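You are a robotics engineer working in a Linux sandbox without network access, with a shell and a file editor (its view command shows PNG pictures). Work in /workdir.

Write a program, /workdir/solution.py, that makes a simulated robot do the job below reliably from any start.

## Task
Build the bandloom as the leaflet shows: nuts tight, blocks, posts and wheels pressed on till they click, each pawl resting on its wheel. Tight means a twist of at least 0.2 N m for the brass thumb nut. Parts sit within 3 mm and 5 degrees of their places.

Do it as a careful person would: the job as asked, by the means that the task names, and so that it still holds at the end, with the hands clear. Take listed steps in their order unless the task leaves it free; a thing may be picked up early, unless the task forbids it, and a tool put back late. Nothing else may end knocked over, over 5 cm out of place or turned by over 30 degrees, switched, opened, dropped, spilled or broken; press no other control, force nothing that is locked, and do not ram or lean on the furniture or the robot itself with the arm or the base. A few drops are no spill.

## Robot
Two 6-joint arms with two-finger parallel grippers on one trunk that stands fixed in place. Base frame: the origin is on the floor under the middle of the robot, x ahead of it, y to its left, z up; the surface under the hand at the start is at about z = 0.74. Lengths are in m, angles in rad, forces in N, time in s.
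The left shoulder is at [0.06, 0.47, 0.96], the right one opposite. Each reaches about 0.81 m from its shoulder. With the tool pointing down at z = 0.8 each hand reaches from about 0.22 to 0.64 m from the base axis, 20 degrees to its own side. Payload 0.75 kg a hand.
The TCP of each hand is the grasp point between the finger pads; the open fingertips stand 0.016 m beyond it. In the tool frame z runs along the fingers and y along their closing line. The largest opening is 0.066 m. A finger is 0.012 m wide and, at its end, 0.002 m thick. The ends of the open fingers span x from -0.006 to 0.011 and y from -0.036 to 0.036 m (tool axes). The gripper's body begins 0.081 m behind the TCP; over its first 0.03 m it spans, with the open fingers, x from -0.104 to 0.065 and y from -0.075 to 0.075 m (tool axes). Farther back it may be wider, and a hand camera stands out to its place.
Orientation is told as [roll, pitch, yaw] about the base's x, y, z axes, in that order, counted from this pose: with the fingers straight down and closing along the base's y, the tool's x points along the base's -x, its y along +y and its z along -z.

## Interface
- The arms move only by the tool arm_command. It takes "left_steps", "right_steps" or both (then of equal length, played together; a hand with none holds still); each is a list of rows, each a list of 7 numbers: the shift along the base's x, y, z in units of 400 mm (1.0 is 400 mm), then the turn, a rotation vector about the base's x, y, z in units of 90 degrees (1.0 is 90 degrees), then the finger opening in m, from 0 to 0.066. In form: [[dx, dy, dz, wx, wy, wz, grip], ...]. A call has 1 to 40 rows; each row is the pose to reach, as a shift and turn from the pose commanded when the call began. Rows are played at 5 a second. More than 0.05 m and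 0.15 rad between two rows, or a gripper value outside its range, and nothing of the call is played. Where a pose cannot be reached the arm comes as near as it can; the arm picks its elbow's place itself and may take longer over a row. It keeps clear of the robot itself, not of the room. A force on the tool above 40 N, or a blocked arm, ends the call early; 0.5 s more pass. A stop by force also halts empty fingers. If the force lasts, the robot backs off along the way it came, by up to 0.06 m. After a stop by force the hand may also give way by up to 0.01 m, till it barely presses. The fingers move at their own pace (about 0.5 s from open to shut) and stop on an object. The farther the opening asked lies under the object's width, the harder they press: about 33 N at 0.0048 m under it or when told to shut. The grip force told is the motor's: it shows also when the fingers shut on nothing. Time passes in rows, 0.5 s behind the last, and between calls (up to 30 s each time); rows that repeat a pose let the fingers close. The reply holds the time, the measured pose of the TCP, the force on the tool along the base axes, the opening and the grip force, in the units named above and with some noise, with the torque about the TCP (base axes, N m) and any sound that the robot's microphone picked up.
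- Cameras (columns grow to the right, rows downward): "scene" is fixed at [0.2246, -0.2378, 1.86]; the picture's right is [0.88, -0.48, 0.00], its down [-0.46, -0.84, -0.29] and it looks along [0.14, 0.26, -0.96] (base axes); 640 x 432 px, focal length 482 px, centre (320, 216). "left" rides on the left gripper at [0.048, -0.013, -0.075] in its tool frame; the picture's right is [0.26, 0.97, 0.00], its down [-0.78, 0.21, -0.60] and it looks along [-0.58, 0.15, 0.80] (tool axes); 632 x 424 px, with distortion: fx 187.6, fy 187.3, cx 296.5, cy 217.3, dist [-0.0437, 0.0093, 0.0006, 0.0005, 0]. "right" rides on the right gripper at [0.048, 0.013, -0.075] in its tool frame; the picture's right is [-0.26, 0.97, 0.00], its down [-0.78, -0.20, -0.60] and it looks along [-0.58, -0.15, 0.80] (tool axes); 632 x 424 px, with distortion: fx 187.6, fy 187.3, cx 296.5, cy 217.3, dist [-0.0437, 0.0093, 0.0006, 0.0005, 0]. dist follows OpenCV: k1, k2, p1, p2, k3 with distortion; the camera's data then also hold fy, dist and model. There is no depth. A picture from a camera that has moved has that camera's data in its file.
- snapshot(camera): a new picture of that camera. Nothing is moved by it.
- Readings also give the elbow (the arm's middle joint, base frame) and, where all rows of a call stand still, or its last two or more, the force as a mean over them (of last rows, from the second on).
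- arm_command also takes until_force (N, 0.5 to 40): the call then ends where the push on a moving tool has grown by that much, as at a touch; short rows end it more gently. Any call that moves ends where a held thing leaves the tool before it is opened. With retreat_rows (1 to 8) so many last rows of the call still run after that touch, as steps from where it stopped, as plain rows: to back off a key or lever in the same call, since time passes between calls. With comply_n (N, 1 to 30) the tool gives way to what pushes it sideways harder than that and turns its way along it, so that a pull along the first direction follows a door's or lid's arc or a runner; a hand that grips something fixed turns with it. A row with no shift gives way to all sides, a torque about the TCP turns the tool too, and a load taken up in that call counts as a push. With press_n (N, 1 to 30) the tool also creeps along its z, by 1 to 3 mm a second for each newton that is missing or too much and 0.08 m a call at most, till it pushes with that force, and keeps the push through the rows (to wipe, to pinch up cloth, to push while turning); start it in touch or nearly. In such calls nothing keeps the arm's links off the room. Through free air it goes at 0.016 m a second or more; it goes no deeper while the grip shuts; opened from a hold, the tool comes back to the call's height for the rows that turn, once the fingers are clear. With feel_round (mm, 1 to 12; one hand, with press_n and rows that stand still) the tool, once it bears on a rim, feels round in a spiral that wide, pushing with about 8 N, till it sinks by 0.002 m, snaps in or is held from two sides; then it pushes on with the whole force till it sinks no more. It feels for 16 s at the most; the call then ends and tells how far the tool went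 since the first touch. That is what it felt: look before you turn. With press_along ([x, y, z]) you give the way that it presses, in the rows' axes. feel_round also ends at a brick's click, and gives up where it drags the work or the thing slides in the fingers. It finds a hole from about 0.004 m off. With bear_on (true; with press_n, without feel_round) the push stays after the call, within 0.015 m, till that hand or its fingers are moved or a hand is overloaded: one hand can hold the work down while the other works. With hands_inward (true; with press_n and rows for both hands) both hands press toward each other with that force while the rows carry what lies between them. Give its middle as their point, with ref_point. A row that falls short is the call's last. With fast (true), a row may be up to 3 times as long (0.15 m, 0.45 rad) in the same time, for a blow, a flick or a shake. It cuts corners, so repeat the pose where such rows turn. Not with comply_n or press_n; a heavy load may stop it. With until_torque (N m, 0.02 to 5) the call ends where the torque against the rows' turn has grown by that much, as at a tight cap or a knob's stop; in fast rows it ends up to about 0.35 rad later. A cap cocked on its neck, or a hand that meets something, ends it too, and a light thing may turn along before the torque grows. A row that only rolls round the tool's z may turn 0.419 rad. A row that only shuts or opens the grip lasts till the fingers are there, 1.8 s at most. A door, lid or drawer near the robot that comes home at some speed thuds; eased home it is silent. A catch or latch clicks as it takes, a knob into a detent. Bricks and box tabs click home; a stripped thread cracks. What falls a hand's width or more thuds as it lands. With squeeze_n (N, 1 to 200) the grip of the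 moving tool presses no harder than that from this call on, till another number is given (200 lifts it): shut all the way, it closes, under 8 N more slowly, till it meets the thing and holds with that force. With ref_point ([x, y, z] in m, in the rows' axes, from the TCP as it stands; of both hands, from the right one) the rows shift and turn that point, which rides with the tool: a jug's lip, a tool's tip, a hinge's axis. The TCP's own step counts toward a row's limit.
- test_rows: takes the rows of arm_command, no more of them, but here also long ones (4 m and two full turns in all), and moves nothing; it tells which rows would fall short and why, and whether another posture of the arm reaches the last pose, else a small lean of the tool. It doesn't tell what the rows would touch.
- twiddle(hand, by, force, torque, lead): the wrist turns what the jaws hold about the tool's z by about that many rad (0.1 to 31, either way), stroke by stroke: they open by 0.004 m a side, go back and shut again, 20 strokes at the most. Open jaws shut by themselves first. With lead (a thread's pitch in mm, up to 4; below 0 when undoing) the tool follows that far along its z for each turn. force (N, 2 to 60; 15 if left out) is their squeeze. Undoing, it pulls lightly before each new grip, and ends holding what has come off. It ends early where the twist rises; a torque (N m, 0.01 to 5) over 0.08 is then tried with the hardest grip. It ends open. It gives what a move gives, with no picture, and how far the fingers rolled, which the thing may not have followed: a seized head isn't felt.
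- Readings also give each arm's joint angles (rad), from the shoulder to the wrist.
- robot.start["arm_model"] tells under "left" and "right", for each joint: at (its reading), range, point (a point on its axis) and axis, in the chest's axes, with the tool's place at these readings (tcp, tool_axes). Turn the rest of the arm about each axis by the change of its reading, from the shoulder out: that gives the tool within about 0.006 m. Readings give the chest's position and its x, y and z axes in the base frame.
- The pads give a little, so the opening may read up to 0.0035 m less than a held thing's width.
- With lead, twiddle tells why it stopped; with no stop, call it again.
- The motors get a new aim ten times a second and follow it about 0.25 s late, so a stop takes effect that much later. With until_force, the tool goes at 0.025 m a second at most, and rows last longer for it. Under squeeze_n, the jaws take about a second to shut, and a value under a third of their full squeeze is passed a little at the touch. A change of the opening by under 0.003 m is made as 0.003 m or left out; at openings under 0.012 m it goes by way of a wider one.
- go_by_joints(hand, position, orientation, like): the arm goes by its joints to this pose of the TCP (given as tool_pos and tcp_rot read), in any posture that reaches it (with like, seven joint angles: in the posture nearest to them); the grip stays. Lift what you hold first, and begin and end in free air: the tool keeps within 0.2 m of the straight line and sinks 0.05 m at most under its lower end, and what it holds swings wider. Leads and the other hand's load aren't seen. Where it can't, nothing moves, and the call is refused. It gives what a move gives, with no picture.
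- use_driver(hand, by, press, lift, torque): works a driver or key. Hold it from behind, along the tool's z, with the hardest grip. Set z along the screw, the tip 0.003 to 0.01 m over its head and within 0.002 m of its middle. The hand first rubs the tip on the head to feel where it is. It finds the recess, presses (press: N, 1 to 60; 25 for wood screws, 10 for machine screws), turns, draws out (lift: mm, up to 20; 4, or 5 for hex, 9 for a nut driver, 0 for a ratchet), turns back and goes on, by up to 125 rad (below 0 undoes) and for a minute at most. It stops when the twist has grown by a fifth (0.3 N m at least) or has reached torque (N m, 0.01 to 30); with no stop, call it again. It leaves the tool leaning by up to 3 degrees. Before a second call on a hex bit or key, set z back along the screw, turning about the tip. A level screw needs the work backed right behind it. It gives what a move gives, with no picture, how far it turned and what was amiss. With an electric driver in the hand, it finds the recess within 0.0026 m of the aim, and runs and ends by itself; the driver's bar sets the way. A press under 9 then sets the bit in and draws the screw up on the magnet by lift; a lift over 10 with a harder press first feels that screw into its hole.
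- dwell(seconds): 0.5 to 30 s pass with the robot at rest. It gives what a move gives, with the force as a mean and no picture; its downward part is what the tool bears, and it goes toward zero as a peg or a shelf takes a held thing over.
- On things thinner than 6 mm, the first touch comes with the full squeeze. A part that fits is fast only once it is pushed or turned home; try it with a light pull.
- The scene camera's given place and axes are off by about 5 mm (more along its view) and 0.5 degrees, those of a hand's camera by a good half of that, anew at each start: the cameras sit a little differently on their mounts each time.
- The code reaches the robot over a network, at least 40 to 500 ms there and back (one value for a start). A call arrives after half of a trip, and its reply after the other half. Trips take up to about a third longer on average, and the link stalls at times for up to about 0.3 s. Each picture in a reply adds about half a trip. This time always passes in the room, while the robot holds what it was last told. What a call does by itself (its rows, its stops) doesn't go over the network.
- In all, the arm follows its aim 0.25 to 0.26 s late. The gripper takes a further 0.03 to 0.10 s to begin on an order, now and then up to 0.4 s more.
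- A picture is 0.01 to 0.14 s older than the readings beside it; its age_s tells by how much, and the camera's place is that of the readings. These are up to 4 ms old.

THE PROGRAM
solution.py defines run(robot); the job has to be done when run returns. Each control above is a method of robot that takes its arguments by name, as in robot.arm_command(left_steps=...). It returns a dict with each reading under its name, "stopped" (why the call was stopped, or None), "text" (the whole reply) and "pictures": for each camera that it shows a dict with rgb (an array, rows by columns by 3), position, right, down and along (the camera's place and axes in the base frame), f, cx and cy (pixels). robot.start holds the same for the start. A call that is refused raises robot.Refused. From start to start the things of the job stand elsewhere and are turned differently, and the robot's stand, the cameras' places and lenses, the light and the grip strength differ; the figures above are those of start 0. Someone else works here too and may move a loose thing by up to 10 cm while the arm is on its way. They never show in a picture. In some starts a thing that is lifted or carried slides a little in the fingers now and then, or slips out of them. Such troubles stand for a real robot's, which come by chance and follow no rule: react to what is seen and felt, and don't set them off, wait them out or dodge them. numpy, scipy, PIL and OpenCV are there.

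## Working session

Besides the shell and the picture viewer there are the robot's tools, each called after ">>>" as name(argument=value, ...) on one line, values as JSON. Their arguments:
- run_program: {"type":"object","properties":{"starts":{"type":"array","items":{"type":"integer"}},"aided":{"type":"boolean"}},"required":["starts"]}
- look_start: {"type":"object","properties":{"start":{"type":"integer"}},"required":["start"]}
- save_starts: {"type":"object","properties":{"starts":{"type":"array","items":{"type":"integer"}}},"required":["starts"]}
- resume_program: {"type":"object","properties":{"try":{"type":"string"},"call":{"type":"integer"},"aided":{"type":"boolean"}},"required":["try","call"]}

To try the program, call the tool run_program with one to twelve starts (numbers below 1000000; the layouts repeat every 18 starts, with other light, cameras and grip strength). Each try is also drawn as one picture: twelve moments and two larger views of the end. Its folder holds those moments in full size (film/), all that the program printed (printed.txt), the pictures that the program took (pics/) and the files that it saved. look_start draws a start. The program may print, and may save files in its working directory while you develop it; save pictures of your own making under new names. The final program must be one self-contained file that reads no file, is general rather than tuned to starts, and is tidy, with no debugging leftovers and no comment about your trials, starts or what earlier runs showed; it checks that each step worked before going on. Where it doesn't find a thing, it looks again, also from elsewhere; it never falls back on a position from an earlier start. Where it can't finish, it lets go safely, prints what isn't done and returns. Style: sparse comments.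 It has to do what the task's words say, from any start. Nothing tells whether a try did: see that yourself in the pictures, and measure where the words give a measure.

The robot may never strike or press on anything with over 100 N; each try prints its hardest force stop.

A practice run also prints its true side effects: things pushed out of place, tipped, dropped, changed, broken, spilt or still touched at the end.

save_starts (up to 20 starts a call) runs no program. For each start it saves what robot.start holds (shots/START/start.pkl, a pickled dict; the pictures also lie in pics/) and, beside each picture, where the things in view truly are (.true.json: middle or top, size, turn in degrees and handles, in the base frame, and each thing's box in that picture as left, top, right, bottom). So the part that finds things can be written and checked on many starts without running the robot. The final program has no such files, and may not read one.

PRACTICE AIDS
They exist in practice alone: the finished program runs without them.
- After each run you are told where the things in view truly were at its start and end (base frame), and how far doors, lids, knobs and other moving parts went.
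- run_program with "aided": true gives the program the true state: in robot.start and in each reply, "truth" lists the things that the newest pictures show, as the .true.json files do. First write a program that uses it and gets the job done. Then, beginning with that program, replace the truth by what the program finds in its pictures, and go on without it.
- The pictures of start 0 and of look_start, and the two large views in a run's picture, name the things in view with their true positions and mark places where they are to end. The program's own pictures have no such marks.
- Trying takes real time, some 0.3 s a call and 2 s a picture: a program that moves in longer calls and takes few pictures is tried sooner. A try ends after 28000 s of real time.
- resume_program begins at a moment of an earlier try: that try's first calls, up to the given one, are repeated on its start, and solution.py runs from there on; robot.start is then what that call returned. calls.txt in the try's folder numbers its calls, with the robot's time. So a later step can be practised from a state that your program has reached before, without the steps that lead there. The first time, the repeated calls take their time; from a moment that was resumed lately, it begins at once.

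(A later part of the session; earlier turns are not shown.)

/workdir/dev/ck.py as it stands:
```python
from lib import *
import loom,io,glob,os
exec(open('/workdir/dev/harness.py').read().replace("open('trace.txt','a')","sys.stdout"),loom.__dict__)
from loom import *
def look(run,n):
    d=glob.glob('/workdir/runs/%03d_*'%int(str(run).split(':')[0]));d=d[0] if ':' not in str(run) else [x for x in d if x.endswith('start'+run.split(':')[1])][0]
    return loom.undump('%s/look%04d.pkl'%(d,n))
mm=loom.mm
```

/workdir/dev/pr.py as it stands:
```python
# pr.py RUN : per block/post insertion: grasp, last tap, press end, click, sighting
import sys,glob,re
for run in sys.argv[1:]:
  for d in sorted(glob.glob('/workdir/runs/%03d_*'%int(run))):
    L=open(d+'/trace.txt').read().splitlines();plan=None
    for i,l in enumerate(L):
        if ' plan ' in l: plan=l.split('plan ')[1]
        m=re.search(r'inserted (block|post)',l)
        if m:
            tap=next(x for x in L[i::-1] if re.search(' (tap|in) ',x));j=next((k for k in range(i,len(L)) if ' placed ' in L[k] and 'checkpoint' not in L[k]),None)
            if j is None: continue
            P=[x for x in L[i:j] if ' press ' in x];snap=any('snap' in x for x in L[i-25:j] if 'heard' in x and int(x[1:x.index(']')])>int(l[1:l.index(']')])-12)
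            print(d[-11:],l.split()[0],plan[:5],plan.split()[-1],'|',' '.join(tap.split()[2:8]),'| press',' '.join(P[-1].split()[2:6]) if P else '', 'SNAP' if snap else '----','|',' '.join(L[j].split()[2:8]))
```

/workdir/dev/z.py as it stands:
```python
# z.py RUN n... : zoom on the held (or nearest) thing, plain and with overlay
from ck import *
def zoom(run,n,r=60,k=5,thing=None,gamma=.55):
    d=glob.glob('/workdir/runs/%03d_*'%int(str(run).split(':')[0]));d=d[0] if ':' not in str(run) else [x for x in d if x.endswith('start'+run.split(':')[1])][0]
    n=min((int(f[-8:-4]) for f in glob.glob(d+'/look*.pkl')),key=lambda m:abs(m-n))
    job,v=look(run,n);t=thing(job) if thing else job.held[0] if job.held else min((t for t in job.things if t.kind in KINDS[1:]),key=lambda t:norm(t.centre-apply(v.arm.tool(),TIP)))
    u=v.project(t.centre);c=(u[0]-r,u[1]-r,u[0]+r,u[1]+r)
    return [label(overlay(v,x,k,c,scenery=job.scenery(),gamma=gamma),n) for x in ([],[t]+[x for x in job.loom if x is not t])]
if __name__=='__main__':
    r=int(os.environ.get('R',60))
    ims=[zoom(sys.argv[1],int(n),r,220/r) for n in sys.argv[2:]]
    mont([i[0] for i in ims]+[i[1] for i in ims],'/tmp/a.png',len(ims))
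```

```bash
cd /workdir; cat dev/harness.py dev/x_j.py dev/ed.py; cat dev/dry.py | head -80; ls; ls tries* runs* 2>/dev/null | head -60
```

```text
# dev harness: call counting, checkpoints, overlays
import io, traceback, glob
sys.path.insert(0,'/workdir/dev')
def mm(x,k=1): return ' '.join('%.*f'%(k,v*1e3) for v in np.ravel(x))
OUT=open('trace.txt','a')
def say(*a): print('[%d]'%Proxy.n,*a,file=OUT,flush=True)
class Proxy:
    n=0;last=None
    def __init__(s,r): s.r=r;s.start=r.start;s.Refused=r.Refused
    def __getattr__(s,name):
        f=getattr(s.r,name)
        def call(**k):
            Proxy.n+=1
            if Proxy.n>LIMIT: raise Halt('call limit')
            try: out=f(**k)
            except s.Refused as e: say('REFUSED',name,str(e)[:200]);raise
            if 'left_tool_pos' in out:
                Proxy.last=(Proxy.n,key(out))
                extra=[l for l in out['text'].splitlines() if not any(l.startswith(p) for p in ('clock','left_','right_','chest','left joints allow','right joints allow')) and 'joints allow' not in l]
                if extra or out['stopped']: say('  >>',name,out['stopped'] or '',' / '.join(l for l in extra if l!=out['stopped'])[:700])
            return out
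        return call
def key(r): return '%.1f_%s'%(r['clock'],'_'.join('%.4f'%x for x in np.r_[r['left_tool_pos'][:2],r['right_tool_pos'][:2]]))
NAMED={k.name+str(i):k for i,k in enumerate(KINDS+[SHEET,LEAFLET,PLATE]+[k for k,_ in FITTINGS])}
NAMED.update({'shape'+n:k.shape for n,k in list(NAMED.items())})
class Halt(BaseException): pass
LIMIT=2300
class Out(pickle.Pickler):
    def persistent_id(s,o):
        if isinstance(o,Proxy): return 'robot'
        if isinstance(o,(Kind,Shape)): return next(n for n,k in NAMED.items() if k is o)
    def reducer_override(s,o):
        if isinstance(o,np.random.Generator): return np.random.default_rng,(int(o.bit_generator.state['state']['state']%1000),)
        if isinstance(o,View): o.maps={}
        if isinstance(o,type) and o.__module__==View.__module__: return str,('cls:'+o.__name__,)
        if type(o).__module__==View.__module__ and not isinstance(o,type) and not callable(o): return getattr,(Maker,type(o).__name__),o.__dict__
        return NotImplemented
class _Maker:
    def __getattr__(s,n): c=globals()[n];return c.__new__(c)
    def __reduce__(s): raise
Maker=_Maker()
Out.persistent_id0=Out.persistent_id
Out.persistent_id=lambda s,o:'maker' if o is Maker else s.persistent_id0(o)
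def dump(o,path):
    with open(path,'wb') as f: Out(f).dump(o)
def undump(path,robot=None):
    class In(pickle.Unpickler):
        def persistent_load(s,n): return robot if n=='robot' else Maker if n=='maker' else NAMED[n]
    return In(open(path,'rb')).load()
def checkpoint(job,what=''):
    os.makedirs('/workdir/dev/ck',exist_ok=True)
    dump((Proxy.last[0],job),'/workdir/dev/ck/%s.pkl'%Proxy.last[1]);say('== checkpoint',Proxy.last[0],what,'cpu %.0f'%time.process_time())
def on_hold(job,view,d,f):
    say('  hold',mm(d),'fit %.2f'%f);on_look(job,view,[t for t in job.things if t in job.loom or t.kind is SHEET])
def on_look(job,view,marks):
    import lib
    held=[a.held for a in job.arms if a.held]
    im=lib.label(lib.overlay(view,marks+[h for h in held if h not in marks],1.5,(110,40,480,370),scenery=job.scenery(),gamma=.8),Proxy.n)
    cv2.imwrite('look%04d.jpg'%Proxy.n,im,[cv2.IMWRITE_JPEG_QUALITY,88])
    dump((job,view),'look%04d.pkl'%Proxy.n) if KEEP else 0
KEEP=True
def on_survey(job,views):
    dump((job,views),'survey.pkl')
    say(' '.join('%s %s'%(k.name[:3],','.join('%d'%(100*t.merit) for t in job.things if t.kind is k)+'-'*(k.count-sum(t.kind is k for t in job.things))) for k in KINDS[1:]))
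def on_mishap(e):
    say('MISHAP',e) if isinstance(e,Mishap) else say('MISHAP BUG',traceback.format_exc()[-700:])
    on_mishap.n=getattr(on_mishap,'n',0)+1
    if on_mishap.n>24: raise Halt('mishaps')
def on_review(job,goal,views):
    if goal is job.goals[0]: dump((job,views),'review.pkl')
    if goal.kind not in (PAWL,BOBBIN,HEDDLE): job.sight(goal,views);goal.thing.T=job.base.T@goal.T
HOOKS.update(mishap=on_mishap,review=on_review,look=on_look,survey=on_survey,checkpoint=checkpoint,say=say,hold=on_hold)
def begin(robot,cls):
    robot=Proxy(robot)
    if robot.start['clock']>0:
        num=lambda k:np.array(k.split('_'),float)*(.01,1,1,1,1)
        f=min(sorted(glob.glob('/workdir/dev/ck/*.pkl'),key=os.path.getmtime)[::-1],key=lambda f:round(abs(num(os.path.basename(f)[:-4])-num(key(robot.start)))@(3,1,1,1,1),3))
        assert abs(num(os.path.basename(f)[:-4])-num(key(robot.start))).max()<.03,(f,key(robot.start))
        n,job=undump(f,robot);Proxy.n=n;Proxy.last=(n,key(robot.start))
        job.__class__=cls
        for a in job.arms: a.read(robot.start)
        job.heard.clear()
        for a in job.arms:
            if abs(a.aim-a.q-a.lead(a.q,0)).max()>.015 and not a.held: a.aim,a.adrift=a.q+a.lead(a.q,0),1.
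        fresh=goals()
        for g,h in zip(fresh,job.goals): g.__dict__.update({k:v for k,v in h.__dict__.items() if k in ('thing','done','clicked','presses','out','spin')})
        job.goals=fresh
        return job,True
    job=cls(robot)
    for a in job.arms: a.lens.rgb=None
    return job,False
exec(open('/workdir/dev/harness.py').read())
def run(robot):
    job,resumed=begin(robot,Job)
    try:
        try:
            for goal in [g for g in job.goals if not g.done][:1]:
                for arm in job.arms:
                    if arm.held and norm((arm.held.T-job.base.T@goal.T)[:3,3])<.009: job.release(arm,goal)
            if not resumed: job.prepare()
            elif len(job.loom)==1 and not any(t.kind in (PLAIN,EARED) for t in job.held): job.persist(job.site_base,tries=4)
            job.build()
        except Mishap as e: say('GAVE UP',e)
        with contextlib.suppress(Mishap): job.withdraw()
    except Halt as e: say('GAVE UP halt',e)
    import resource;say('END cpu %.0f mem %d'%(time.process_time(),resource.getrusage(0).ru_maxrss/1000),'UNDONE',[g.kind.name for g in job.goals if not g.done]);savelog()
    print('undone',[g.kind.name for g in job.goals if not g.done])
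def edit(f,*pairs):
    f='/workdir/'+f;s=open(f).read()
    for a,b in zip(pairs[::2],pairs[1::2]):
        assert s.count(a)==1,(f,a,s.count(a))
        s=s.replace(a,b)
    open(f,'w').write(s)
def span(f,a,b,new):
    f='/workdir/'+f;s=open(f).read();assert s.count(a)==1,(f,a,s.count(a))
    i=s.index(a);j=s.index(b,i+1) if b else len(s)
    open(f,'w').write(s[:i]+new+s[j:])
# kinematic dry run of the job on cached layouts: no pictures, ideal arms
from ds import *
import loom,io
BUF=io.StringIO();loom.BUF=BUF
exec(open('/workdir/dev/harness.py').read().replace("open('trace.txt','a')","BUF"),loom.__dict__)
loom.HOOKS['checkpoint']=lambda *a:0
N=dict(calls=0,rows=0,looks=0)
def play(s,aims,grip=None,**how):
    s.grip=s.grip if grip is None else float(np.clip(grip,0,WIDEST));N['calls']+=1;N['rows']+=len(aims)
    s.gap=max(s.grip,getattr(s,'want',.0056)) if s.grip==0 else s.grip;s.aim=aims[-1];s.stopped=None;s.heard+=['snap']*(s.grip<.016 and not s.held and getattr(s,'pressing',0));return True
glide0=Arm.glide
def glide(s,path,*a,**k):
    glide0(s,path,*a,**k);s.q=s.aim=path[-1]
    if slack(s.q)<-.02: loom.say('OUT OF RANGE',s.side,s.q)
    return True
def sweep(s,path,*a,**k):
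    return roll(s,path[-1][5],path[-1])
Arm.sweep=sweep
def roll(s,to,aim=None,*a,**k):
    aim=s.aim if aim is None else aim
    if s.grip==0: s.turned=getattr(s,'turned',0)+to-s.aim[5]
    s.q=np.r_[aim[:5] if s.grip==0 else s.q[:5],to];s.aim=np.r_[aim[:5],to];s.torque=np.array([0,0,.1+.5*max(0,getattr(s,'turned',0)-37)]);N['calls']+=1;return True
screw0=Builder.screw
def screw(s,goal):
    for arm in s.arms: arm.turned=0;arm.want=.025
    screw0(s,goal)
    for arm in s.arms: arm.turned=0
Builder.screw=screw;Arm.roll=roll;Arm.go_by_joints=lambda s,q:setattr(s,'q',q)
Arm.play,Arm.glide=play,glide;Arm.snapshot=lambda s:None
def count(*a,**k): N['looks']+=1
loom.rate=lambda t,*a:1
route0=loom.route
def route(arm,q,room,*a):
    p=route0(arm,q,room,*a)
    if p is None: loom.say('NOROUTE slack %.2f'%slack(q),'clear',[round(room.clearance([s]),3) for s in arm.solids(arm.q)[:-1]],[round(room.clearance([s]),3) for s in arm.solids(q)[:-1]],arm.q.round(1),q.round(1))
    return p
loom.route=route
close0=Builder.close
def close(s,arm,t,G,w): arm.want=w;close0(s,arm,t,G,w)
Builder.close=close;drag0=Builder.drag
def drag(s,*a): s.arms[0].want=.0056;drag0(s,*a)
Builder.drag=drag
Builder.take_stock=lambda s:[s.park(a) for a in s.arms]
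for name in ('look','look_in_hand','look_across','find_loom'): setattr(Builder,name,count)
def inspect(s,goal,arm=None):
    goal.out=.006*(goal.kind is NUT and not any(getattr(a,'turned',0)>37 for a in s.arms));goal.spin=0
    if goal.kind is PAWL:
        goal.k=getattr(goal,'k',0)+1;goal.out=.003*(goal.k==1);goal.spin=.1*np.sign(goal.T[0,3])*(goal.k<3)
Builder.inspect=inspect;home0=Builder.press_home
def home(s,goal):
    for a in s.arms: a.pressing=1
    home0(s,goal)
    for a in s.arms: a.pressing=0
Builder.press_home=home
loom.HOOKS['mishap']=lambda e:(fails.append(str(e) if isinstance(e,Mishap) else loom.traceback.format_exc()[-300:]),loom.say('MISHAP',e))
def make(n):
    arms,scene,things,views=cached(n,'found');job=Job(arms[0].robot);job.arms=arms;job.things=things;job.scene=scene;job.loom=[t for t in things if t.kind is BASE]
    for a in arms: a.heard=job.heard;a.q=a.joints(pose(expm(-1.1*a.sign*EZ)@DOWN,(.18,.23*a.sign,1)))
    for t in job.loose():
        if t.shape.radius<.06 and strain(t,[x for x in things if x.kind in (SHEET,BASE)])>.001 and lowest([t.solid])<level_at(things,t.centre): t.T=moved(t.T,EZ*(level_at(things,t.centre)-lowest([t.solid])).clip(0,.004))
    return job
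if __name__=='__main__':
  for n in map(int,sys.argv[1:]):
    job=make(n);t0=time.process_time();BUF.truncate(0);BUF.seek(0);N.update(calls=0,rows=0,looks=0);fails=[]
    try: job.persist(job.site_base,tries=4)
    except Mishap as e: fails.append('SITE')
    for goal in job.goals:
        try: job.persist(job.place,goal,keep=goal.kind,tries=5)
        except Mishap as e:
            fails.append('GAVE UP');loom.say('FAIL',e)
            t=goal.thing or next((a.held for a in job.arms if a.held),None) or (job.loose(goal.kind)+[None])[0]
            for a in job.arms: a.held=None;a.gap=WIDEST;a.q=a.joints(pose(expm(-1.1*a.sign*EZ)@DOWN,(.18,.23*a.sign,1)))
            if t: fails[-1]+=' %s %s%s'%(t.kind.name,t.centre.round(2),t.T[2,:3].round(1));t.in_hand=False;t.T=job.base.T@goal.T;job.loom.append(t)
    txt=BUF.getvalue();open('/tmp/dry%d.txt'%n,'w').write(txt)
    print(n,'%.0fs'%(time.process_time()-t0),*N.values(),'base',job.base.T[:2,3].round(3),'%.0f'%np.degrees(heading(job.base.T[:3,0])),'str %.1f'%job.stretch(job.base.T),'site',txt.count('site'),'closes',txt.count('close'),'oor',txt.count('OUT OF'),fails,flush=True)
build
build.py
dev
pics
runs
shots
solution.py
src
start0
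runs:
002_start1
003_start0
004_start0
005_start0
006_start0
007_start0
007_start1
007_start2
007_start3
007_start4
007_start5
008_start0
009_start0
010_start0
011_start0
012_start0
013_start0
014_start0
015_start1
016_start0
016_start2
016_start3
016_start4
016_start5
016_start6
016_start7
016_start8
016_start9
017_start10
017_start11
017_start12
017_start13
017_start14
017_start15
017_start16
017_start17
018_start0
019_start0
020_start0
021_start0
022_start0
023_start0
024_start0
025_start0
026_start0
027_start0
028_start0
029_start0
030_start0
031_start0
032_start0
033_start0
034_start0
035_start0
036_start0
037_start0
038_start0
039_start0
039_start1
```

```bash
cd /workdir; cat dev/seg.sh; cat dev/st.py | head -50; cat dev/t_rf.py; cat dev/t_ho.py; cat dev/rb.py
```

```text
#!/bin/bash
# seg.sh RUN START a b [width]
awk -v a=$3 -v b=$4 '{n=substr($1,2)+0; if(substr($1,1,1)=="[" && n>=a && n<=b) print}' /workdir/runs/$(printf %03d $1)_start$2/trace.txt | grep -v "  loom [0-9]\|== checkpoint" | sed -e 's/array(//g; s/np.float64//g; s/  */ /g' | cut -c1-${5:-120}
# st.py RUN... : per kind, what the insertions looked like
import sys,glob,re,numpy as np,collections
R=collections.defaultdict(list)
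for run in sys.argv[1:]:
  for d in sorted(glob.glob('/workdir/runs/%03d_*'%int(run))):
    s=d.split('start')[1];kind=None;n=0;inn=None
    for l in open(d+'/trace.txt'):
        w=l.split()
        if len(w)<2: continue
        if w[1]=='plan': kind=w[2];n=0;inn=None
        elif w[1]=='spiral': n+=1
        elif w[1]=='in': inn=[float(x) for x in w[2:8]]
        elif w[1]=='sight': fit=float(w[3])
        elif w[1]=='MISHAP' and 'not go in' in l: R[kind].append((s,w[0],15,None,None,0));inn=None
        elif w[1]=='placed' and inn: R[kind].append((s,w[0],n,inn,[float(x) for x in w[2:8]],fit));inn=None
for k,l in R.items():
    ok=[x for x in l if x[5]>.45];t=np.array([x[3] for x in ok]);p=np.array([x[4] for x in ok])
    print('%-7s n %d searches'%(k,len(l)),''.join('%x'%min(15,x[2]) for x in l),'in',np.median(t[:,:3],0).round(1),t[:,:3].std(0).round(1),'placed',np.median(p[:,:3],0).round(1),p[:,:3].std(0).round(1),'fit',np.percentile([x[5] for x in l],[10,50]).round(2),'| low:',' '.join('%s%s%.2f'%(x[0],x[1],x[5]) for x in l if x[5]<.47))
from rb import *
import time
CASES=[('40:22',1374,1381),('40:24',740,747),('40:30',1405,1413),('40:35',461,467),('40:33',1395,1402),('40:27',1173,1182)]
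ims=[]
for run,a,b in CASES:
    job,views=rebuild(run,a,b);t=[t for t in job.things if t.lost][-1];others=[x for x in job.things if x is not t];t0=time.time()
    print(run,t.kind.name,len(views))
    f=seek_near(t,[v for v in views if v.arm],others)
    if not f:
        lo,hi=(np.clip(t.centre[:2]+s*(.02+t.shape.radius/2),NEAR,FAR) for s in (-1,1));n=len(others)
        find([t.kind],views,others,lo-.05,hi+.05,0);f=others[n] if len(others)>n else None
        print('   find',f and (f.centre,round(f.merit,2)))
    print('   %.1fs'%(time.time()-t0))
    c=crops(job,[v for v in views if v.arm],(f or t).centre,max(.045,t.shape.radius*1.1),[f] if f else [],260)[:3];ims+=c+[c[0]*0]*(3-len(c))
mont(ims,'/tmp/a.png',6)
from ck import *
for run,n in (('40:19',616),('40:20',736),('40:29',616)):
    job,v=look(run,n);giver=[a for a in job.arms if a.held][0];taker=job.other(giver);thing=giver.held
    G=job.trying;T=thing.T@G@shift(z=-BACK);q=taker.joints(T);room=job.room(arm=taker)
    taker.gap=.0114+2*SPARE
    print(run,'slack %.2f'%slack(q),[round(room.clearance([s])*1e3,1) for s in taker.solids(q)],'G',G[:3,3],G[:3,2],G[:3,1],'giver',inv(giver.hold)[:3,3],inv(giver.hold)[:3,2],inv(giver.hold)[:3,1])
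    print([round(Room([job.things[0]],[s]).clearance(taker.solids(q)[:1])*1e3,1) for s in giver.solids()])
# rebuild hand views of a run from its saved pictures
from ck import *
def rundir(run): return [x for x in glob.glob('/workdir/runs/%03d_*'%int(run.split(':')[0])) if x.endswith('start'+run.split(':')[1])][0]
def pictures(run):
    d=rundir(run);calls=[int(l.split()[0]) for l in open(d+'/calls.txt') if l.strip().endswith('snapshot')]
    files=sorted((f for f in glob.glob(d+'/pics/*.png') if not os.path.basename(f).startswith('000')),key=lambda f:int(os.path.basename(f).split('_')[0]))
    return dict(zip(calls,files)),len(calls),len(files)
def rebuild(run,a,b,at=None):
    d=rundir(run);ns=sorted(int(f[-8:-4]) for f in glob.glob(d+'/look*.pkl'));job,_=look(run,max(n for n in ns if n<=(at or b)))
    views=[]
    for n,f in pictures(run)[0].items():
        if a<=n<=b:
            v=View(load(f));v.n=n
            if 'scene' in f: v.T=job.scene.T;v.cover([s for arm in job.arms for s in arm.solids()])
            else:
                arm=job.arms['right' in os.path.basename(f)];arm.bias=np.eye(4);v.arm,v.gap=arm,WIDEST
                v.q=joints_for(moved(v.T,-arm.shoulder)@inv(arm.mount));arm.locate(v)
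            views.append(v)
    H=dict(HOOKS);HOOKS.update(look=lambda *a:0,say=lambda *a:0)
    for v in views:
        if v.arm: job.align([v])
    HOOKS.update(H)
    return job,views
def crops(job,views,p,r,things=(),W=300):
    ims=[]
    for v in views:
        u=v.project(p);R=r*v.f[0]/norm(p-v.T[:3,3])
        if v.open_to(p[None])[0]: ims.append(label(cv2.resize(overlay(v,list(things),3,(u[0]-R,u[1]-R,u[0]+R,u[1]+R),scenery=job.things+[t for t in things if t not in job.things],gamma=.75),(W,W)),v.n))
    return ims
if __name__=='__main__':
    run,a,b=sys.argv[1],int(sys.argv[2]),int(sys.argv[3]);print(pictures(run)[1:])
    job,views=rebuild(run,a,b);t=[t for t in job.things if t.lost][0]
    mont(crops(job,views,t.centre,float(os.environ.get('R',.05)),[t])[:10],'/tmp/a.png',5)
```

```bash
cd /workdir/runs; for s in $(ls -d 040_* | sed 's/.*start//' | sort -n); do echo "== $s: $(grep -c . 040_start$s/trace.txt) lines; $(tail -1 040_start$s/trace.txt | cut -c1-200)"; grep "MISHAP\|GAVE" 040_start$s/trace.txt | sed -e 's/MISHAP the //' | cut -c1-70 | tr '\n' ';' | cut -c1-900; echo; done
```

```text
== 19: 470 lines; [971] END cpu 170 mem 303 UNDONE ['brace', 'beam', 'beam', 'block', 'block', 'block', 'block', 'wheel', 'wheel', 'pawl', 'pawl', 'post', 'post', 'bobbin', 'heddle']
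[68] block is not where it was;[616] MISHAP no way for the right arm;[620] MISHAP no way for the right arm;[732] MISHAP no brace is to be found;[769] MISHAP no brace is to be found;[806] brace is not where it was;[901] MISHAP no brace is to be found;[937] MISHAP no brace is to be found;[971] MISHAP no brace is to be found;[971] GAVE UP no brace is to be found;

== 20: 478 lines; [1033] END cpu 162 mem 300 UNDONE ['brace', 'beam', 'beam', 'block', 'block', 'block', 'block', 'wheel', 'wheel', 'pawl', 'pawl', 'post', 'post', 'bobbin', 'heddle']
[736] MISHAP no way for the right arm;[740] MISHAP no way for the right arm;[851] MISHAP no brace is to be found;[887] MISHAP no brace is to be found;[922] MISHAP no brace is to be found;[958] MISHAP no brace is to be found;[995] MISHAP no brace is to be found;[1033] MISHAP no brace is to be found;[1033] GAVE UP no brace is to be found;

== 22: 1066 lines; [1744] END cpu 344 mem 296 UNDONE ['post', 'bobbin', 'heddle']
[1372] post is not in its place;[1467] MISHAP no post is to be found;[1503] MISHAP no post is to be found;[1537] MISHAP no post is to be found;[1572] MISHAP no post is to be found;[1608] MISHAP no post is to be found;[1645] post is not where it was;[1743] fingers missed the post;[1743] GAVE UP the fingers missed the post;

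== 23: 988 lines; [1841] END cpu 693 mem 338 UNDONE ['plain side', 'eared side', 'nut', 'nut', 'brace', 'brace', 'beam', 'beam', 'block', 'block', 'block', 'block', 'wheel', 'wheel', 'pawl', 'pawl', 'post', 'post', 'bo
[634] plain side does not go in;[692] plain side does not go in;[706] fingers missed the plain side;[753] plain side is not in its place;[1727] MISHAP no plain side is to be found;[1761] MISHAP no plain side is to be found;[1795] MISHAP no plain side is to be found;[1840] fingers missed the plain side;[1840] GAVE UP the fingers missed the plain side;

== 24: 504 lines; [1070] END cpu 165 mem 290 UNDONE ['brace', 'beam', 'beam', 'block', 'block', 'block', 'block', 'wheel', 'wheel', 'pawl', 'pawl', 'post', 'post', 'bobbin', 'heddle']
[738] brace is not in its place;[807] fingers missed the brace;[901] MISHAP no brace is to be found;[936] MISHAP no brace is to be found;[969] MISHAP no brace is to be found;[1002] MISHAP no brace is to be found;[1036] MISHAP no brace is to be found;[1070] MISHAP no brace is to be found;[1070] GAVE UP no brace is to be found;

== 26: 920 lines; [1425] END cpu 144 mem 294 UNDONE ['pawl', 'pawl', 'post', 'post', 'bobbin', 'heddle']
[958] pawl slipped out;[1021] pawl is not in its place;[1068] pawl is not in its place;[1129] pawl is not in its place;[1239] pawl is not in its place;[1325] pawl is not in its place;[1379] pawl is not in its place;[1425] pawl is not in its place;[1425] GAVE UP the pawl is not in its place;

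== 27: 1565 lines; [2217] END cpu 256 mem 326 UNDONE ['heddle']
[158] nut is not where it was;[505] nut does not come tight;[786] brace does not go in;[876] brace does not go in;[880] MISHAP no way for the right arm;[938] brace does not go in;[1172] block is not in its place;[1196] MISHAP no way to move the block;[1216] MISHAP no way to move the block;[1342] block does not click;[1385] block is not in its place;[1423] MISHAP no way to move the block;[1441] MISHAP no way to move the block;[1460] MISHAP no way to move the block;[1501] block is not where it was;[1841] pawl does not go in;[2039] fingers missed the heddle;[2065] heddle is not where it was;[2091] heddle is not where it was;[2156] fingers missed the heddle;[2214] heddle cannot be got at;[2215] heddle cannot be got at;[2216] heddle cannot be got at;[2217] heddle cannot be got at;[2217] GAVE UP the heddle cannot be got at;

== 29: 1212 lines; [1858] END cpu 413 mem 321 UNDONE ['pawl', 'post', 'post', 'bobbin', 'heddle']
[137] block is not where it was;[616] MISHAP no way for the right arm;[620] MISHAP no way for the right arm;[1139] pawl is not in its place;[1207] pawl slipped out;[1386] pawl is not where it was;[1493] pawl slipped out;[1637] pawl is not where it was;[1718] right arm stopped: stopped in row 4 (right hand): the force on ;[1722] right arm stopped: stopped in row 6 (right hand): the force on ;[1725] pawl slipped out;[1849] right arm stopped: stopped in row 9 (right hand): the force on ;[1857] pawl is not where it was;[1857] GAVE UP the pawl is not where it was;

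== 30: 922 lines; [1541] END cpu 220 mem 292 UNDONE ['pawl', 'post', 'post', 'bobbin', 'heddle']
[416] fingers missed the nut;[838] beam slipped out;[1403] pawl is not in its place;[1500] MISHAP no pawl is to be found;[1536] pawl cannot be got at;[1537] pawl cannot be got at;[1538] pawl cannot be got at;[1539] pawl cannot be got at;[1540] pawl cannot be got at;[1541] pawl cannot be got at;[1541] GAVE UP the pawl cannot be got at;

== 33: 1058 lines; [1584] END cpu 180 mem 279 UNDONE []
[932] MISHAP no way to move the block;[1001] fingers missed the block;[1318] post is not where it was;[1393] post is not in its place;

== 34: 1049 lines; [1864] END cpu 617 mem 338 UNDONE ['plain side', 'eared side', 'nut', 'nut', 'brace', 'brace', 'beam', 'beam', 'block', 'block', 'block', 'block', 'wheel', 'wheel', 'pawl', 'pawl', 'post', 'post', 'bo
[368] nut slipped out;[409] nut slipped out;[550] plain side is not in its place;[1562] plain side is not where it was;[1664] plain side is not in its place;[1790] plain side does not go in;[1796] left arm stopped: stopped in row 10 (left hand): the force on t;[1844] left arm stopped: stopped in row 11 (left hand): the force on t;[1850] left arm stopped: stopped in row 8 (left hand): the force on th;[1854] left arm stopped: stopped in row 4 (left hand): the force on th;[1854] GAVE UP the left arm stopped: stopped in row 4 (left hand): the;

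== 35: 278 lines; [482] END cpu 205 mem 257 UNDONE ['nut', 'brace', 'brace', 'beam', 'beam', 'block', 'block', 'block', 'block', 'wheel', 'wheel', 'pawl', 'pawl', 'post', 'post', 'bobbin', 'heddle']
[228] nut is not in its place;[467] MISHAP no way to move the nut;[476] nut cannot be got at;[477] nut cannot be got at;[478] nut cannot be got at;[479] nut cannot be got at;[480] nut cannot be got at;[481] nut cannot be got at;[482] nut cannot be got at;[482] GAVE UP the nut cannot be got at;
```

```bash
cd /workdir/dev; python st.py 40; python pr.py 40 | tail -40 | cut -c1-200
```

```text
plain   n 16 searches 002ff410030011f0 in [-0.1 -0.2  1.4] [6.1 4.4 1.2] placed [ 0.2 -0.1  0.6] [0.7 0.3 0.6] fit [0.   0.68] | low: 23[634]0.00 23[692]0.00 23[742]0.29 34[1790]0.00
eared   n 10 searches 0002010501 in [-0.   0.   0.8] [0.8 0.7 0.7] placed [ 0.  -0.   0.2] [0.1 0.2 0.2] fit [0.62 0.72] | low: 
nut     n 20 searches 20110000014112001152 in [ 0.1 -0.2  6.7] [1.7 1.1 0.9] placed [-0.2 -0.   6.3] [0.9 0.6 1.5] fit [0.56 0.64] | low: 35[218]0.46
brace   n 19 searches 000002000fff6110101 in [0.4 0.  0.7] [0.4 1.4 1.2] placed [0.1 0.2 0. ] [0.5 0.3 2.7] fit [0.   0.68] | low: 27[786]0.00 27[876]0.00 27[938]0.00
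beam    n 12 searches 000000000001 in [-0.  -0.1  0.8] [0.5 1.1 0.9] placed [ 0.1 -0.2  0.2] [0.2 0.8 0.9] fit [0.7  0.73] | low: 
block   n 26 searches 00001111000010001000110100 in [0.  0.5 3.2] [1.3 2.9 2.1] placed [-0.1  0.2  1.3] [0.5 0.9 3.5] fit [0.54 0.6 ] | low: 
wheel   n 12 searches 210100101000 in [-0.3 -0.6 -0.4] [4.2 3.  3.8] placed [-0.2 -0.6 -0.6] [0.6 0.4 0.3] fit [0.57 0.63] | low: 
pawl    n 18 searches 2200000000f5006622 in [ 0.8 -1.3 -0.5] [1.  2.1 1.4] placed [ 0.3 -1.4 -0.6] [0.4 2.  0.9] fit [0.35 0.46] | low: 26[1009]0.44 26[1057]0.46 26[1119]0.42 26[1227]0.39 26[1367]0.43 26[1414]0.42 27[1841]0.00 29[1128]0.44 30[1369]0.25
post    n 7 searches 1301022 in [-0.1 -0.6  1.6] [0.6 0.4 1.1] placed [-0.2 -0.4  0.5] [0.6 0.4 7.9] fit [0.48 0.61] | low: 33[1381]0.36
bobbin  n 2 searches 14 in [-0.1  0.5 -1.7] [0.1 0.3 0.9] placed [-0.5 -0.2  0.5] [0.2 0.4 0.8] fit [0.72 0.76] | low: 
heddle  n 1 searches 0 in [-0.2  1.1 -1.5] [0. 0. 0.] placed [-0.6  0.5 -1.9] [0. 0. 0.] fit [0.66 0.66] | low: 
040_start22 [792] block ['L13'] | -0.9 -0.4 3.7 12.7 28.0 -6.5 | press 30 0.9 0.5 -1.7 SNAP | -0.1 -0.1 0.0 3.9 22.0 0.7
040_start22 [839] block ['L13'] | -1.7 0.8 0.3 2.9 3.6 0.7 | press 34 1.0 -2.1 -4.7 SNAP | -0.0 0.2 1.3 7.9 -2.2 26.8
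040_start22 [894] block ['L13'] | 0.9 -1.4 7.5 -3.1 -7.8 -3.7 | press 50 -1.8 -4.7 -6.6 ---- | -0.2 0.1 1.3 1.7 -29.0 -17.0
040_start22 [968] block ['L13'] | 0.6 -0.1 4.3 19.5 -15.9 -4.4 | press 30 -0.3 -0.9 -3.8 SNAP | 0.2 0.9 1.7 25.0 -34.9 -17.3
040_start22 [1263] post  ['L25'] | -0.2 -0.8 1.7 -15.7 10.8 4.4 | press 18 -0.6 -0.1 -1.3 SNAP | -0.4 -0.8 1.3 -3.2 7.6 9.6
040_start22 [1319] post  ['L26'] | -0.4 -0.5 0.1 12.0 -11.0 3.5 | press 38 1.9 -2.0 -1.3 ---- | -1.1 -0.4 20.0 -12.5 -16.5 12.7
040_start26 [684] block ['L13'] | 2.2 0.5 5.5 -4.1 -19.6 -17.1 | press 26 -1.5 -0.0 -1.7 SNAP | -0.8 0.4 9.6 -0.6 8.7 -25.8
040_start26 [745] block ['L27'] | 0.4 -0.7 3.5 0.2 6.6 -7.6 | press 34 0.4 -3.1 -6.8 SNAP | 0.2 0.0 0.3 28.1 3.2 46.0
040_start26 [794] block ['L13'] | 1.1 0.1 2.6 11.3 -26.8 0.3 | press 26 -1.2 -0.6 -1.0 SNAP | 0.7 -0.1 1.9 -4.0 -41.9 -18.4
040_start26 [855] block ['R13'] | -0.9 -0.1 -0.4 -1.8 28.4 -18.2 | press 26 1.9 0.9 -1.9 SNAP | 0.5 1.2 6.2 7.0 12.1 -10.1
040_start27 [1131] block ['L13'] | 0.4 0.6 12.7 1.8 -3.8 2.3 | press 26 -3.0 4.9 -10.1 ---- | -0.4 -1.9 -1.3 -43.7 -5.3 -14.4
040_start27 [1254] block ['L27'] | -0.6 -0.8 2.3 -1.7 -1.4 1.7 | press 42 0.5 0.5 -3.4 SNAP | -0.5 1.1 2.2 13.8 0.1 11.1
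040_start27 [1295] block ['L27'] | -1.5 -0.6 3.4 2.3 5.7 -0.9 | press 46 -1.4 3.9 -11.2 ---- | -0.2 2.8 0.6 -8.3 -2.5 -9.8
040_start27 [1487] block ['L27'] | -0.1 -0.5 2.5 -0.2 -1.0 -3.0 | press 26 -0.3 -0.2 -3.5 SNAP | -0.6 0.9 2.3 20.5 -0.6 -4.0
040_start27 [1551] block ['L13'] | 0.0 0.1 2.1 11.4 8.9 6.4 | press 26 -2.0 -1.0 -1.5 SNAP | 0.6 0.8 2.5 13.3 4.3 -6.8
040_start27 [1599] block ['L13'] | 0.7 -0.4 2.2 -10.0 -2.7 0.1 | press 30 -1.7 -1.6 -1.5 SNAP | -0.4 1.0 2.9 4.3 -5.8 -17.2
040_start27 [1928] post  ['L15'] | 0.6 -0.2 3.7 0.2 -8.5 -1.0 | press 18 -0.7 0.4 -1.3 SNAP | 0.5 0.5 -4.2 5.1 61.8 -15.7
040_start27 [1974] post  ['R25'] | 0.2 -0.8 2.1 -52.0 -16.3 -24.3 | press 22 1.7 -2.6 -0.3 SNAP | 0.1 -0.5 0.6 -2.6 -1.5 -27.9
040_start29 [817] block ['L13'] | -0.3 0.1 3.3 -10.8 -21.5 8.1 | press 26 -0.5 -0.9 -1.7 SNAP | -1.0 -0.9 4.5 -9.5 6.2 -3.1
040_start29 [863] block ['L13'] | 1.2 0.5 1.2 14.2 8.3 -9.4 | press 26 -0.9 -0.3 -1.9 SNAP | 0.1 1.4 11.5 -11.9 2.6 22.1
040_start29 [918] block ['L13'] | -1.5 0.6 1.3 -28.7 18.9 -1.5 | press 30 0.2 -2.6 -2.2 SNAP | -0.3 -0.3 0.3 -3.3 22.7 4.3
040_start29 [965] block ['L13'] | 2.1 0.7 3.6 15.1 -24.5 3.3 | press 30 -1.5 0.1 -2.3 SNAP | 0.6 0.3 0.8 42.1 -33.4 -5.7
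040_start30 [914] block ['L13'] | -0.9 0.3 6.9 3.4 -0.2 7.2 | press 30 0.9 -1.8 -5.9 SNAP | -0.5 -0.6 1.2 -27.0 30.5 -20.8
040_start30 [967] block ['L27'] | 0.5 0.8 3.7 3.8 -0.5 -2.7 | press 30 0.5 -1.9 -5.7 SNAP | -0.4 0.2 1.2 17.3 -6.0 33.5
040_start30 [1021] block ['L13'] | -1.7 -0.5 3.2 -6.5 15.4 2.3 | press 26 1.9 -0.8 -1.2 SNAP | -0.5 -0.5 1.4 -4.9 26.9 -5.5
040_start30 [1085] block ['R13'] | 1.2 0.5 6.7 -6.9 -56.7 -12.4 | press 30 1.9 0.1 -6.0 SNAP | 0.9 0.3 1.3 28.6 -19.1 -40.9
040_start33 [786] block ['L27'] | 0.5 -0.5 2.3 -52.8 -5.7 -0.2 | press 26 -0.7 -0.3 -1.3 SNAP | -0.1 -0.5 0.9 -36.7 14.3 16.2
040_start33 [842] block ['L27'] | -2.1 1.2 5.0 7.2 4.6 -0.4 | press 34 1.0 -3.0 -5.8 SNAP | 0.3 2.0 12.7 -24.5 -3.1 -23.8
040_start33 [918] block ['L13'] | -0.8 0.0 1.7 -21.0 22.5 14.1 | press 30 0.2 -1.9 -1.2 SNAP | -0.1 -0.1 -0.0 4.4 30.0 10.8
040_start33 [1045] block ['L13'] | -0.3 -0.4 7.8 2.0 2.0 4.7 | press 38 0.1 -1.3 -6.4 SNAP | 0.0 -0.0 0.1 -17.9 19.8 12.1
040_start33 [1304] post  ['L25'] | 0.0 -0.8 1.4 -20.1 1.9 9.1 | press 22 -0.3 -0.3 -1.1 SNAP | -0.7 -0.5 0.4 -5.1 10.5 20.6
040_start33 [1371] post  ['L27'] | -0.1 -0.2 0.9 16.7 -9.3 2.5 | press 26 -0.9 -1.3 -0.2 ---- | 0.5 0.2 -2.3 7.7 13.1 -92.6
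040_start33 [1459] post  ['L15'] | -1.3 0.4 1.5 0.1 11.8 -0.2 | press 10 -1.2 -1.0 -0.6 SNAP | 0.2 -0.2 -0.7 -0.9 -2.8 14.7
```

```bash
cd /workdir/dev; ./seg.sh 40 26 940 1135 130 | head -120
```

```text
[940] >> arm_command heard: snap
[940] pinch 47.8 32.1 0.0 0.4 -0.1 -2.3 -3.4 19.3
[943] sight 1 0.64
[943] placed 0.5 0.4 0.6 11.3 -0.0 -3.8 wheel
[945] loom fit 0.72 0.72 0.1 0.3 0.0 -0.0 -0.1 0.4
[945] plan pawl 4.2 ['R17', 'L12']
[947] seen 0.6 -0.1 0.3 -36.8 -16.4 1.3 fit 0.77
[949] seen 0.3 -0.3 0.0 -61.1 -30.5 16.5 fit 0.72
[955] close right pawl miss 0.1 -0.1 0.4 0.6 2.1 0.7 gap 15.9 17.2 31.8
[957] hold 0.4 0.6 -0.4 -18.1 6.2 5.6 fit 0.69
[957] plan pawl 3.7 ['R16', 'L12']
[958] >> arm_command stopped in row 5 (right hand): the held thing left the tool; the commanded pose is now the measured one 
[958] MISHAP the pawl slipped out
[962] loom fit 0.71 0.72 1.2 -2.1 0.0 -0.0 -0.1 -10.2
[962] lost pawl [ 0.3051 -0.1488 0.7548]
[970] refind pawl 0.02 0.30 [([ 0.3196, -0.1612, 0.7545]), (0.48))]
[970] plan pawl 4.1 ['R17', 'L12']
[972] seen 0.1 0.4 -0.0 -19.4 -12.6 -12.5 fit 0.70
[974] seen 0.2 -0.3 -0.1 -18.9 -0.8 -2.4 fit 0.61
[977] close right pawl miss 0.2 0.4 -0.2 -1.0 -0.7 3.9 gap 15.9 17.2 32.0
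[979] hold 0.4 0.4 0.6 49.1 13.3 -49.6 fit 0.66
[979] plan pawl 3.6 ['R16', 'L12']
[981] hold 0.1 0.3 -0.2 11.2 10.0 -20.6 fit 0.64
[983] across fit 0.62
[988] close left pawl miss 0.4 0.4 -0.4 -2.3 4.2 -2.1 gap 10.8 12.0 32.2
[992] hold 0.1 0.5 0.2 -17.0 -25.3 -1.9 fit 0.64
[992] plan pawl 1.7 ['L11']
[994] hold 0.2 -0.4 -1.2 12.0 5.4 -1.5 fit 0.72
[996] hold 1.1 -0.2 -1.3 -12.3 14.7 5.4 fit 0.75
[1000] hover 0.3 -18.8 0.5 0.6 -1.9 0.8
[1001] tap -0.2 -13.3 1.1 2.6 2.0 -0.8 [0.5 1.5 0.7]
[1002] tap 0.3 -10.0 -0.2 -0.6 3.4 0.2 [-1.1 0.8 -0.5]
[1003] tap 0.4 -6.0 -0.2 -0.8 2.7 0.4 [ 0.1 -0.3 -1. ]
[1004] tap -0.1 -1.5 0.2 -0.6 1.3 -1.3 [-1.4 1.8 0.1]
[1005] tap 0.5 0.5 -0.4 -5.4 3.6 -3.5 [-0.5 -0.2 0.8]
[1006] hold 0.3 -0.3 -0.3 -1.4 5.7 8.3 fit 0.69
[1006] in 0.2 1.1 0.0 -8.4 8.3 -12.4
[1009] sight 1 0.44
[1009] placed 0.7 0.2 -1.1 -0.8 15.6 -52.7 pawl
[1021] sight 4 0.36
[1021] placed -0.2 0.8 3.6 42.3 -28.8 4.4 pawl
[1021] MISHAP the pawl is not in its place
[1022] loom fit 0.71 0.70 0.1 -2.3 0.0 -0.0 -0.0 -2.7
[1022] lost pawl [0.3723 0.3192 0.8464]
[1031] refind pawl 0.02 0.35 [([0.3411, 0.3107, 0.757 ]), (0.37))]
[1031] plan pawl 3.8 ['L12']
[1033] seen 0.6 -0.7 0.3 10.4 -66.2 -13.6 fit 0.67
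[1035] seen 0.7 -0.3 0.1 -10.8 -107.0 -14.6 fit 0.59
[1039] close left pawl miss 0.3 0.5 -0.6 -0.6 5.1 -0.2 gap 12.2 12.0 31.7
[1041] hold 0.7 -0.5 1.4 -18.9 14.1 -27.4 fit 0.63
[1041] plan pawl 1.5 ['L12']
[1043] loom fit 0.35 0.28 -0.3 1.2 0.1 0.1 -0.2 -4.4
[1043] hold -0.1 0.0 0.8 6.8 -3.9 14.5 fit 0.71
[1045] hold -0.0 0.1 0.0 -14.7 0.7 -2.9 fit 0.72
[1049] hover 0.2 -18.0 -1.0 0.2 -3.3 -0.0
[1050] tap 0.6 -12.2 -0.9 -2.7 -4.8 -0.2 [ 1.5 -2. -0.9]
[1051] tap 0.5 -7.1 0.3 -2.4 -0.8 -0.8 [ 0. -0.3 0. ]
[1052] tap 0.3 -1.3 0.0 -3.4 -4.3 0.1 [ 2.7 -1.2 0. ]
[1053] tap 0.8 0.5 -0.4 -5.4 0.4 -1.6 [-0.6 -0.4 -0.8]
[1054] hold 0.1 0.3 -0.0 -2.6 -0.4 14.9 fit 0.73
[1054] in 1.4 -0.1 -0.9 -16.4 2.8 -14.6
[1057] sight 1 0.46
[1057] placed 1.2 -0.6 1.4 11.9 -173.6 -48.9 pawl
[1068] sight 4 0.34
[1068] placed -0.0 0.3 0.5 14.1 -138.9 1.1 pawl
[1068] MISHAP the pawl is not in its place
[1069] loom fit 0.71 0.70 0.1 -1.6 0.0 -0.0 -0.0 -7.7
[1069] lost pawl [0.3714 0.3183 0.8422]
[1077] refind pawl 0.02 0.45 [([0.3484, 0.3033, 0.7574]), (0.4))]
[1077] plan pawl 4.2 ['R17', 'L12']
[1079] seen 0.5 0.0 -0.2 -2.2 -3.0 6.4 fit 0.67
[1081] seen -0.1 -0.4 -0.1 -5.6 5.2 -8.1 fit 0.70
[1085] close right pawl miss -0.5 0.6 -0.5 -3.4 -4.1 1.5 gap 15.9 17.2 31.6
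[1087] hold -0.6 0.6 -0.5 2.6 -11.6 -0.4 fit 0.67
[1087] plan pawl 3.7 ['R16', 'L12']
[1089] hold 0.6 0.3 3.7 3.0 219.9 79.4 fit 0.67
[1092] across fit 0.63
[1098] close left pawl miss 0.7 -1.7 -0.2 2.7 1.6 -3.6 gap 11.0 12.0 32.3
[1102] hold -0.6 0.4 -1.3 -19.2 -9.5 -1.1 fit 0.57
[1102] plan pawl 1.6 ['L11']
[1105] hold -0.5 -0.0 1.1 4.6 7.4 -8.9 fit 0.44
[1107] hold -0.0 0.0 0.5 0.4 -3.0 -7.1 fit 0.46
[1111] hover 0.0 -18.1 0.3 1.4 2.8 -0.4
[1112] tap -0.5 -12.2 -1.0 3.2 1.9 1.3 [-0.8 -0.1 -0.6]
[1113] tap -0.4 -7.0 -0.4 2.4 2.4 -0.2 [-0.3 0.4 0.3]
[1114] tap 0.7 -1.8 -0.7 1.6 2.3 -2.4 [ 0.7 -0.2 -0.8]
[1115] tap 0.3 0.8 -0.7 -3.0 2.3 -4.2 [-1.2 1.4 -0.8]
[1116] hold -0.3 -0.0 1.0 2.1 12.2 0.8 fit 0.45
[1116] in 1.3 1.5 -1.3 -5.6 14.7 -4.0
[1119] sight 1 0.42
[1119] placed -0.4 -0.2 -0.5 36.2 62.0 -74.2 pawl
[1129] sight 4 0.39
[1129] placed 0.2 0.3 -1.3 -10.3 -18.2 -45.3 pawl
[1129] MISHAP the pawl is not in its place
[1130] loom fit 0.71 0.71 1.3 -1.6 0.0 -0.1 -0.0 -0.5
[1130] lost pawl [0.3712 0.3187 0.8421]
```

```bash
cd /workdir/dev; cat zz.py; R=0.05 W=400 python zz.py 40:26:996 40:26:1006 40:26:1009 40:26:1045 40:26:1054 40:26:1057 2>&1 | tail -3
```

```text
# zz.py RUN:start:n ... : zoom around the tool tip, plain and overlaid
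from z import *
r=int(os.environ.get('R',70));ims=[]
for a in sys.argv[1:]:
    run,s,n=a.split(':');ims.append(zoom(run+':'+s,int(n),r,int(os.environ.get('W',300))/2/r,gamma=.75))
mont([i[0] for i in ims]+[i[1] for i in ims],'/tmp/a.png',len(ims))
  File "/workdir/dev/zz.py", line 3, in <module>
    r=int(os.environ.get('R',70));ims=[]
ValueError: invalid literal for int() with base 10: '0.05'
```

View /tmp/a.png

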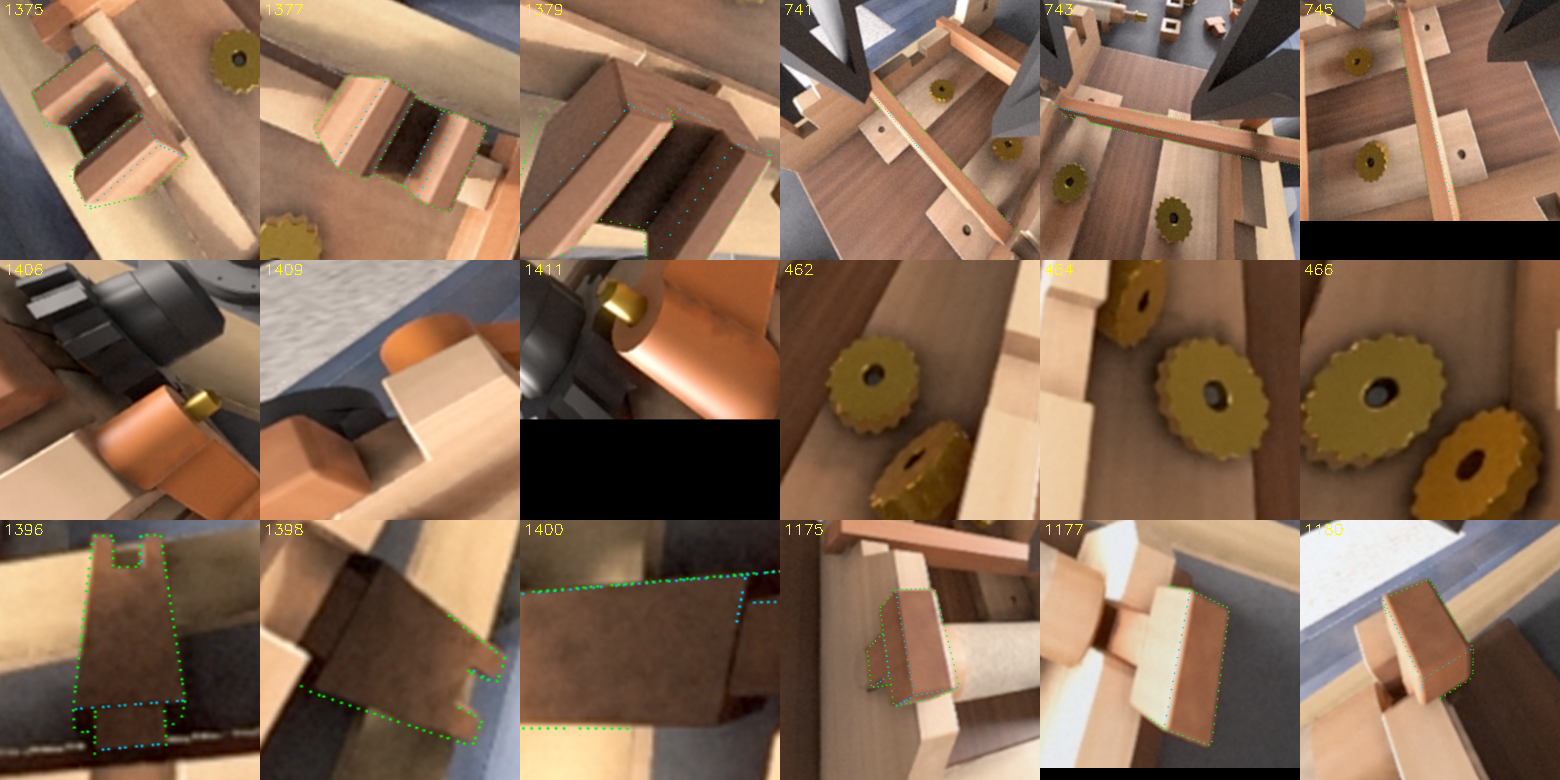

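```bash
cd /workdir/dev; R=75 W=320 python zz.py 40:26:996 40:26:1006 40:26:1009 40:26:1054 40:26:1057 2>&1 | tail -3
```

```text
(no output)
```

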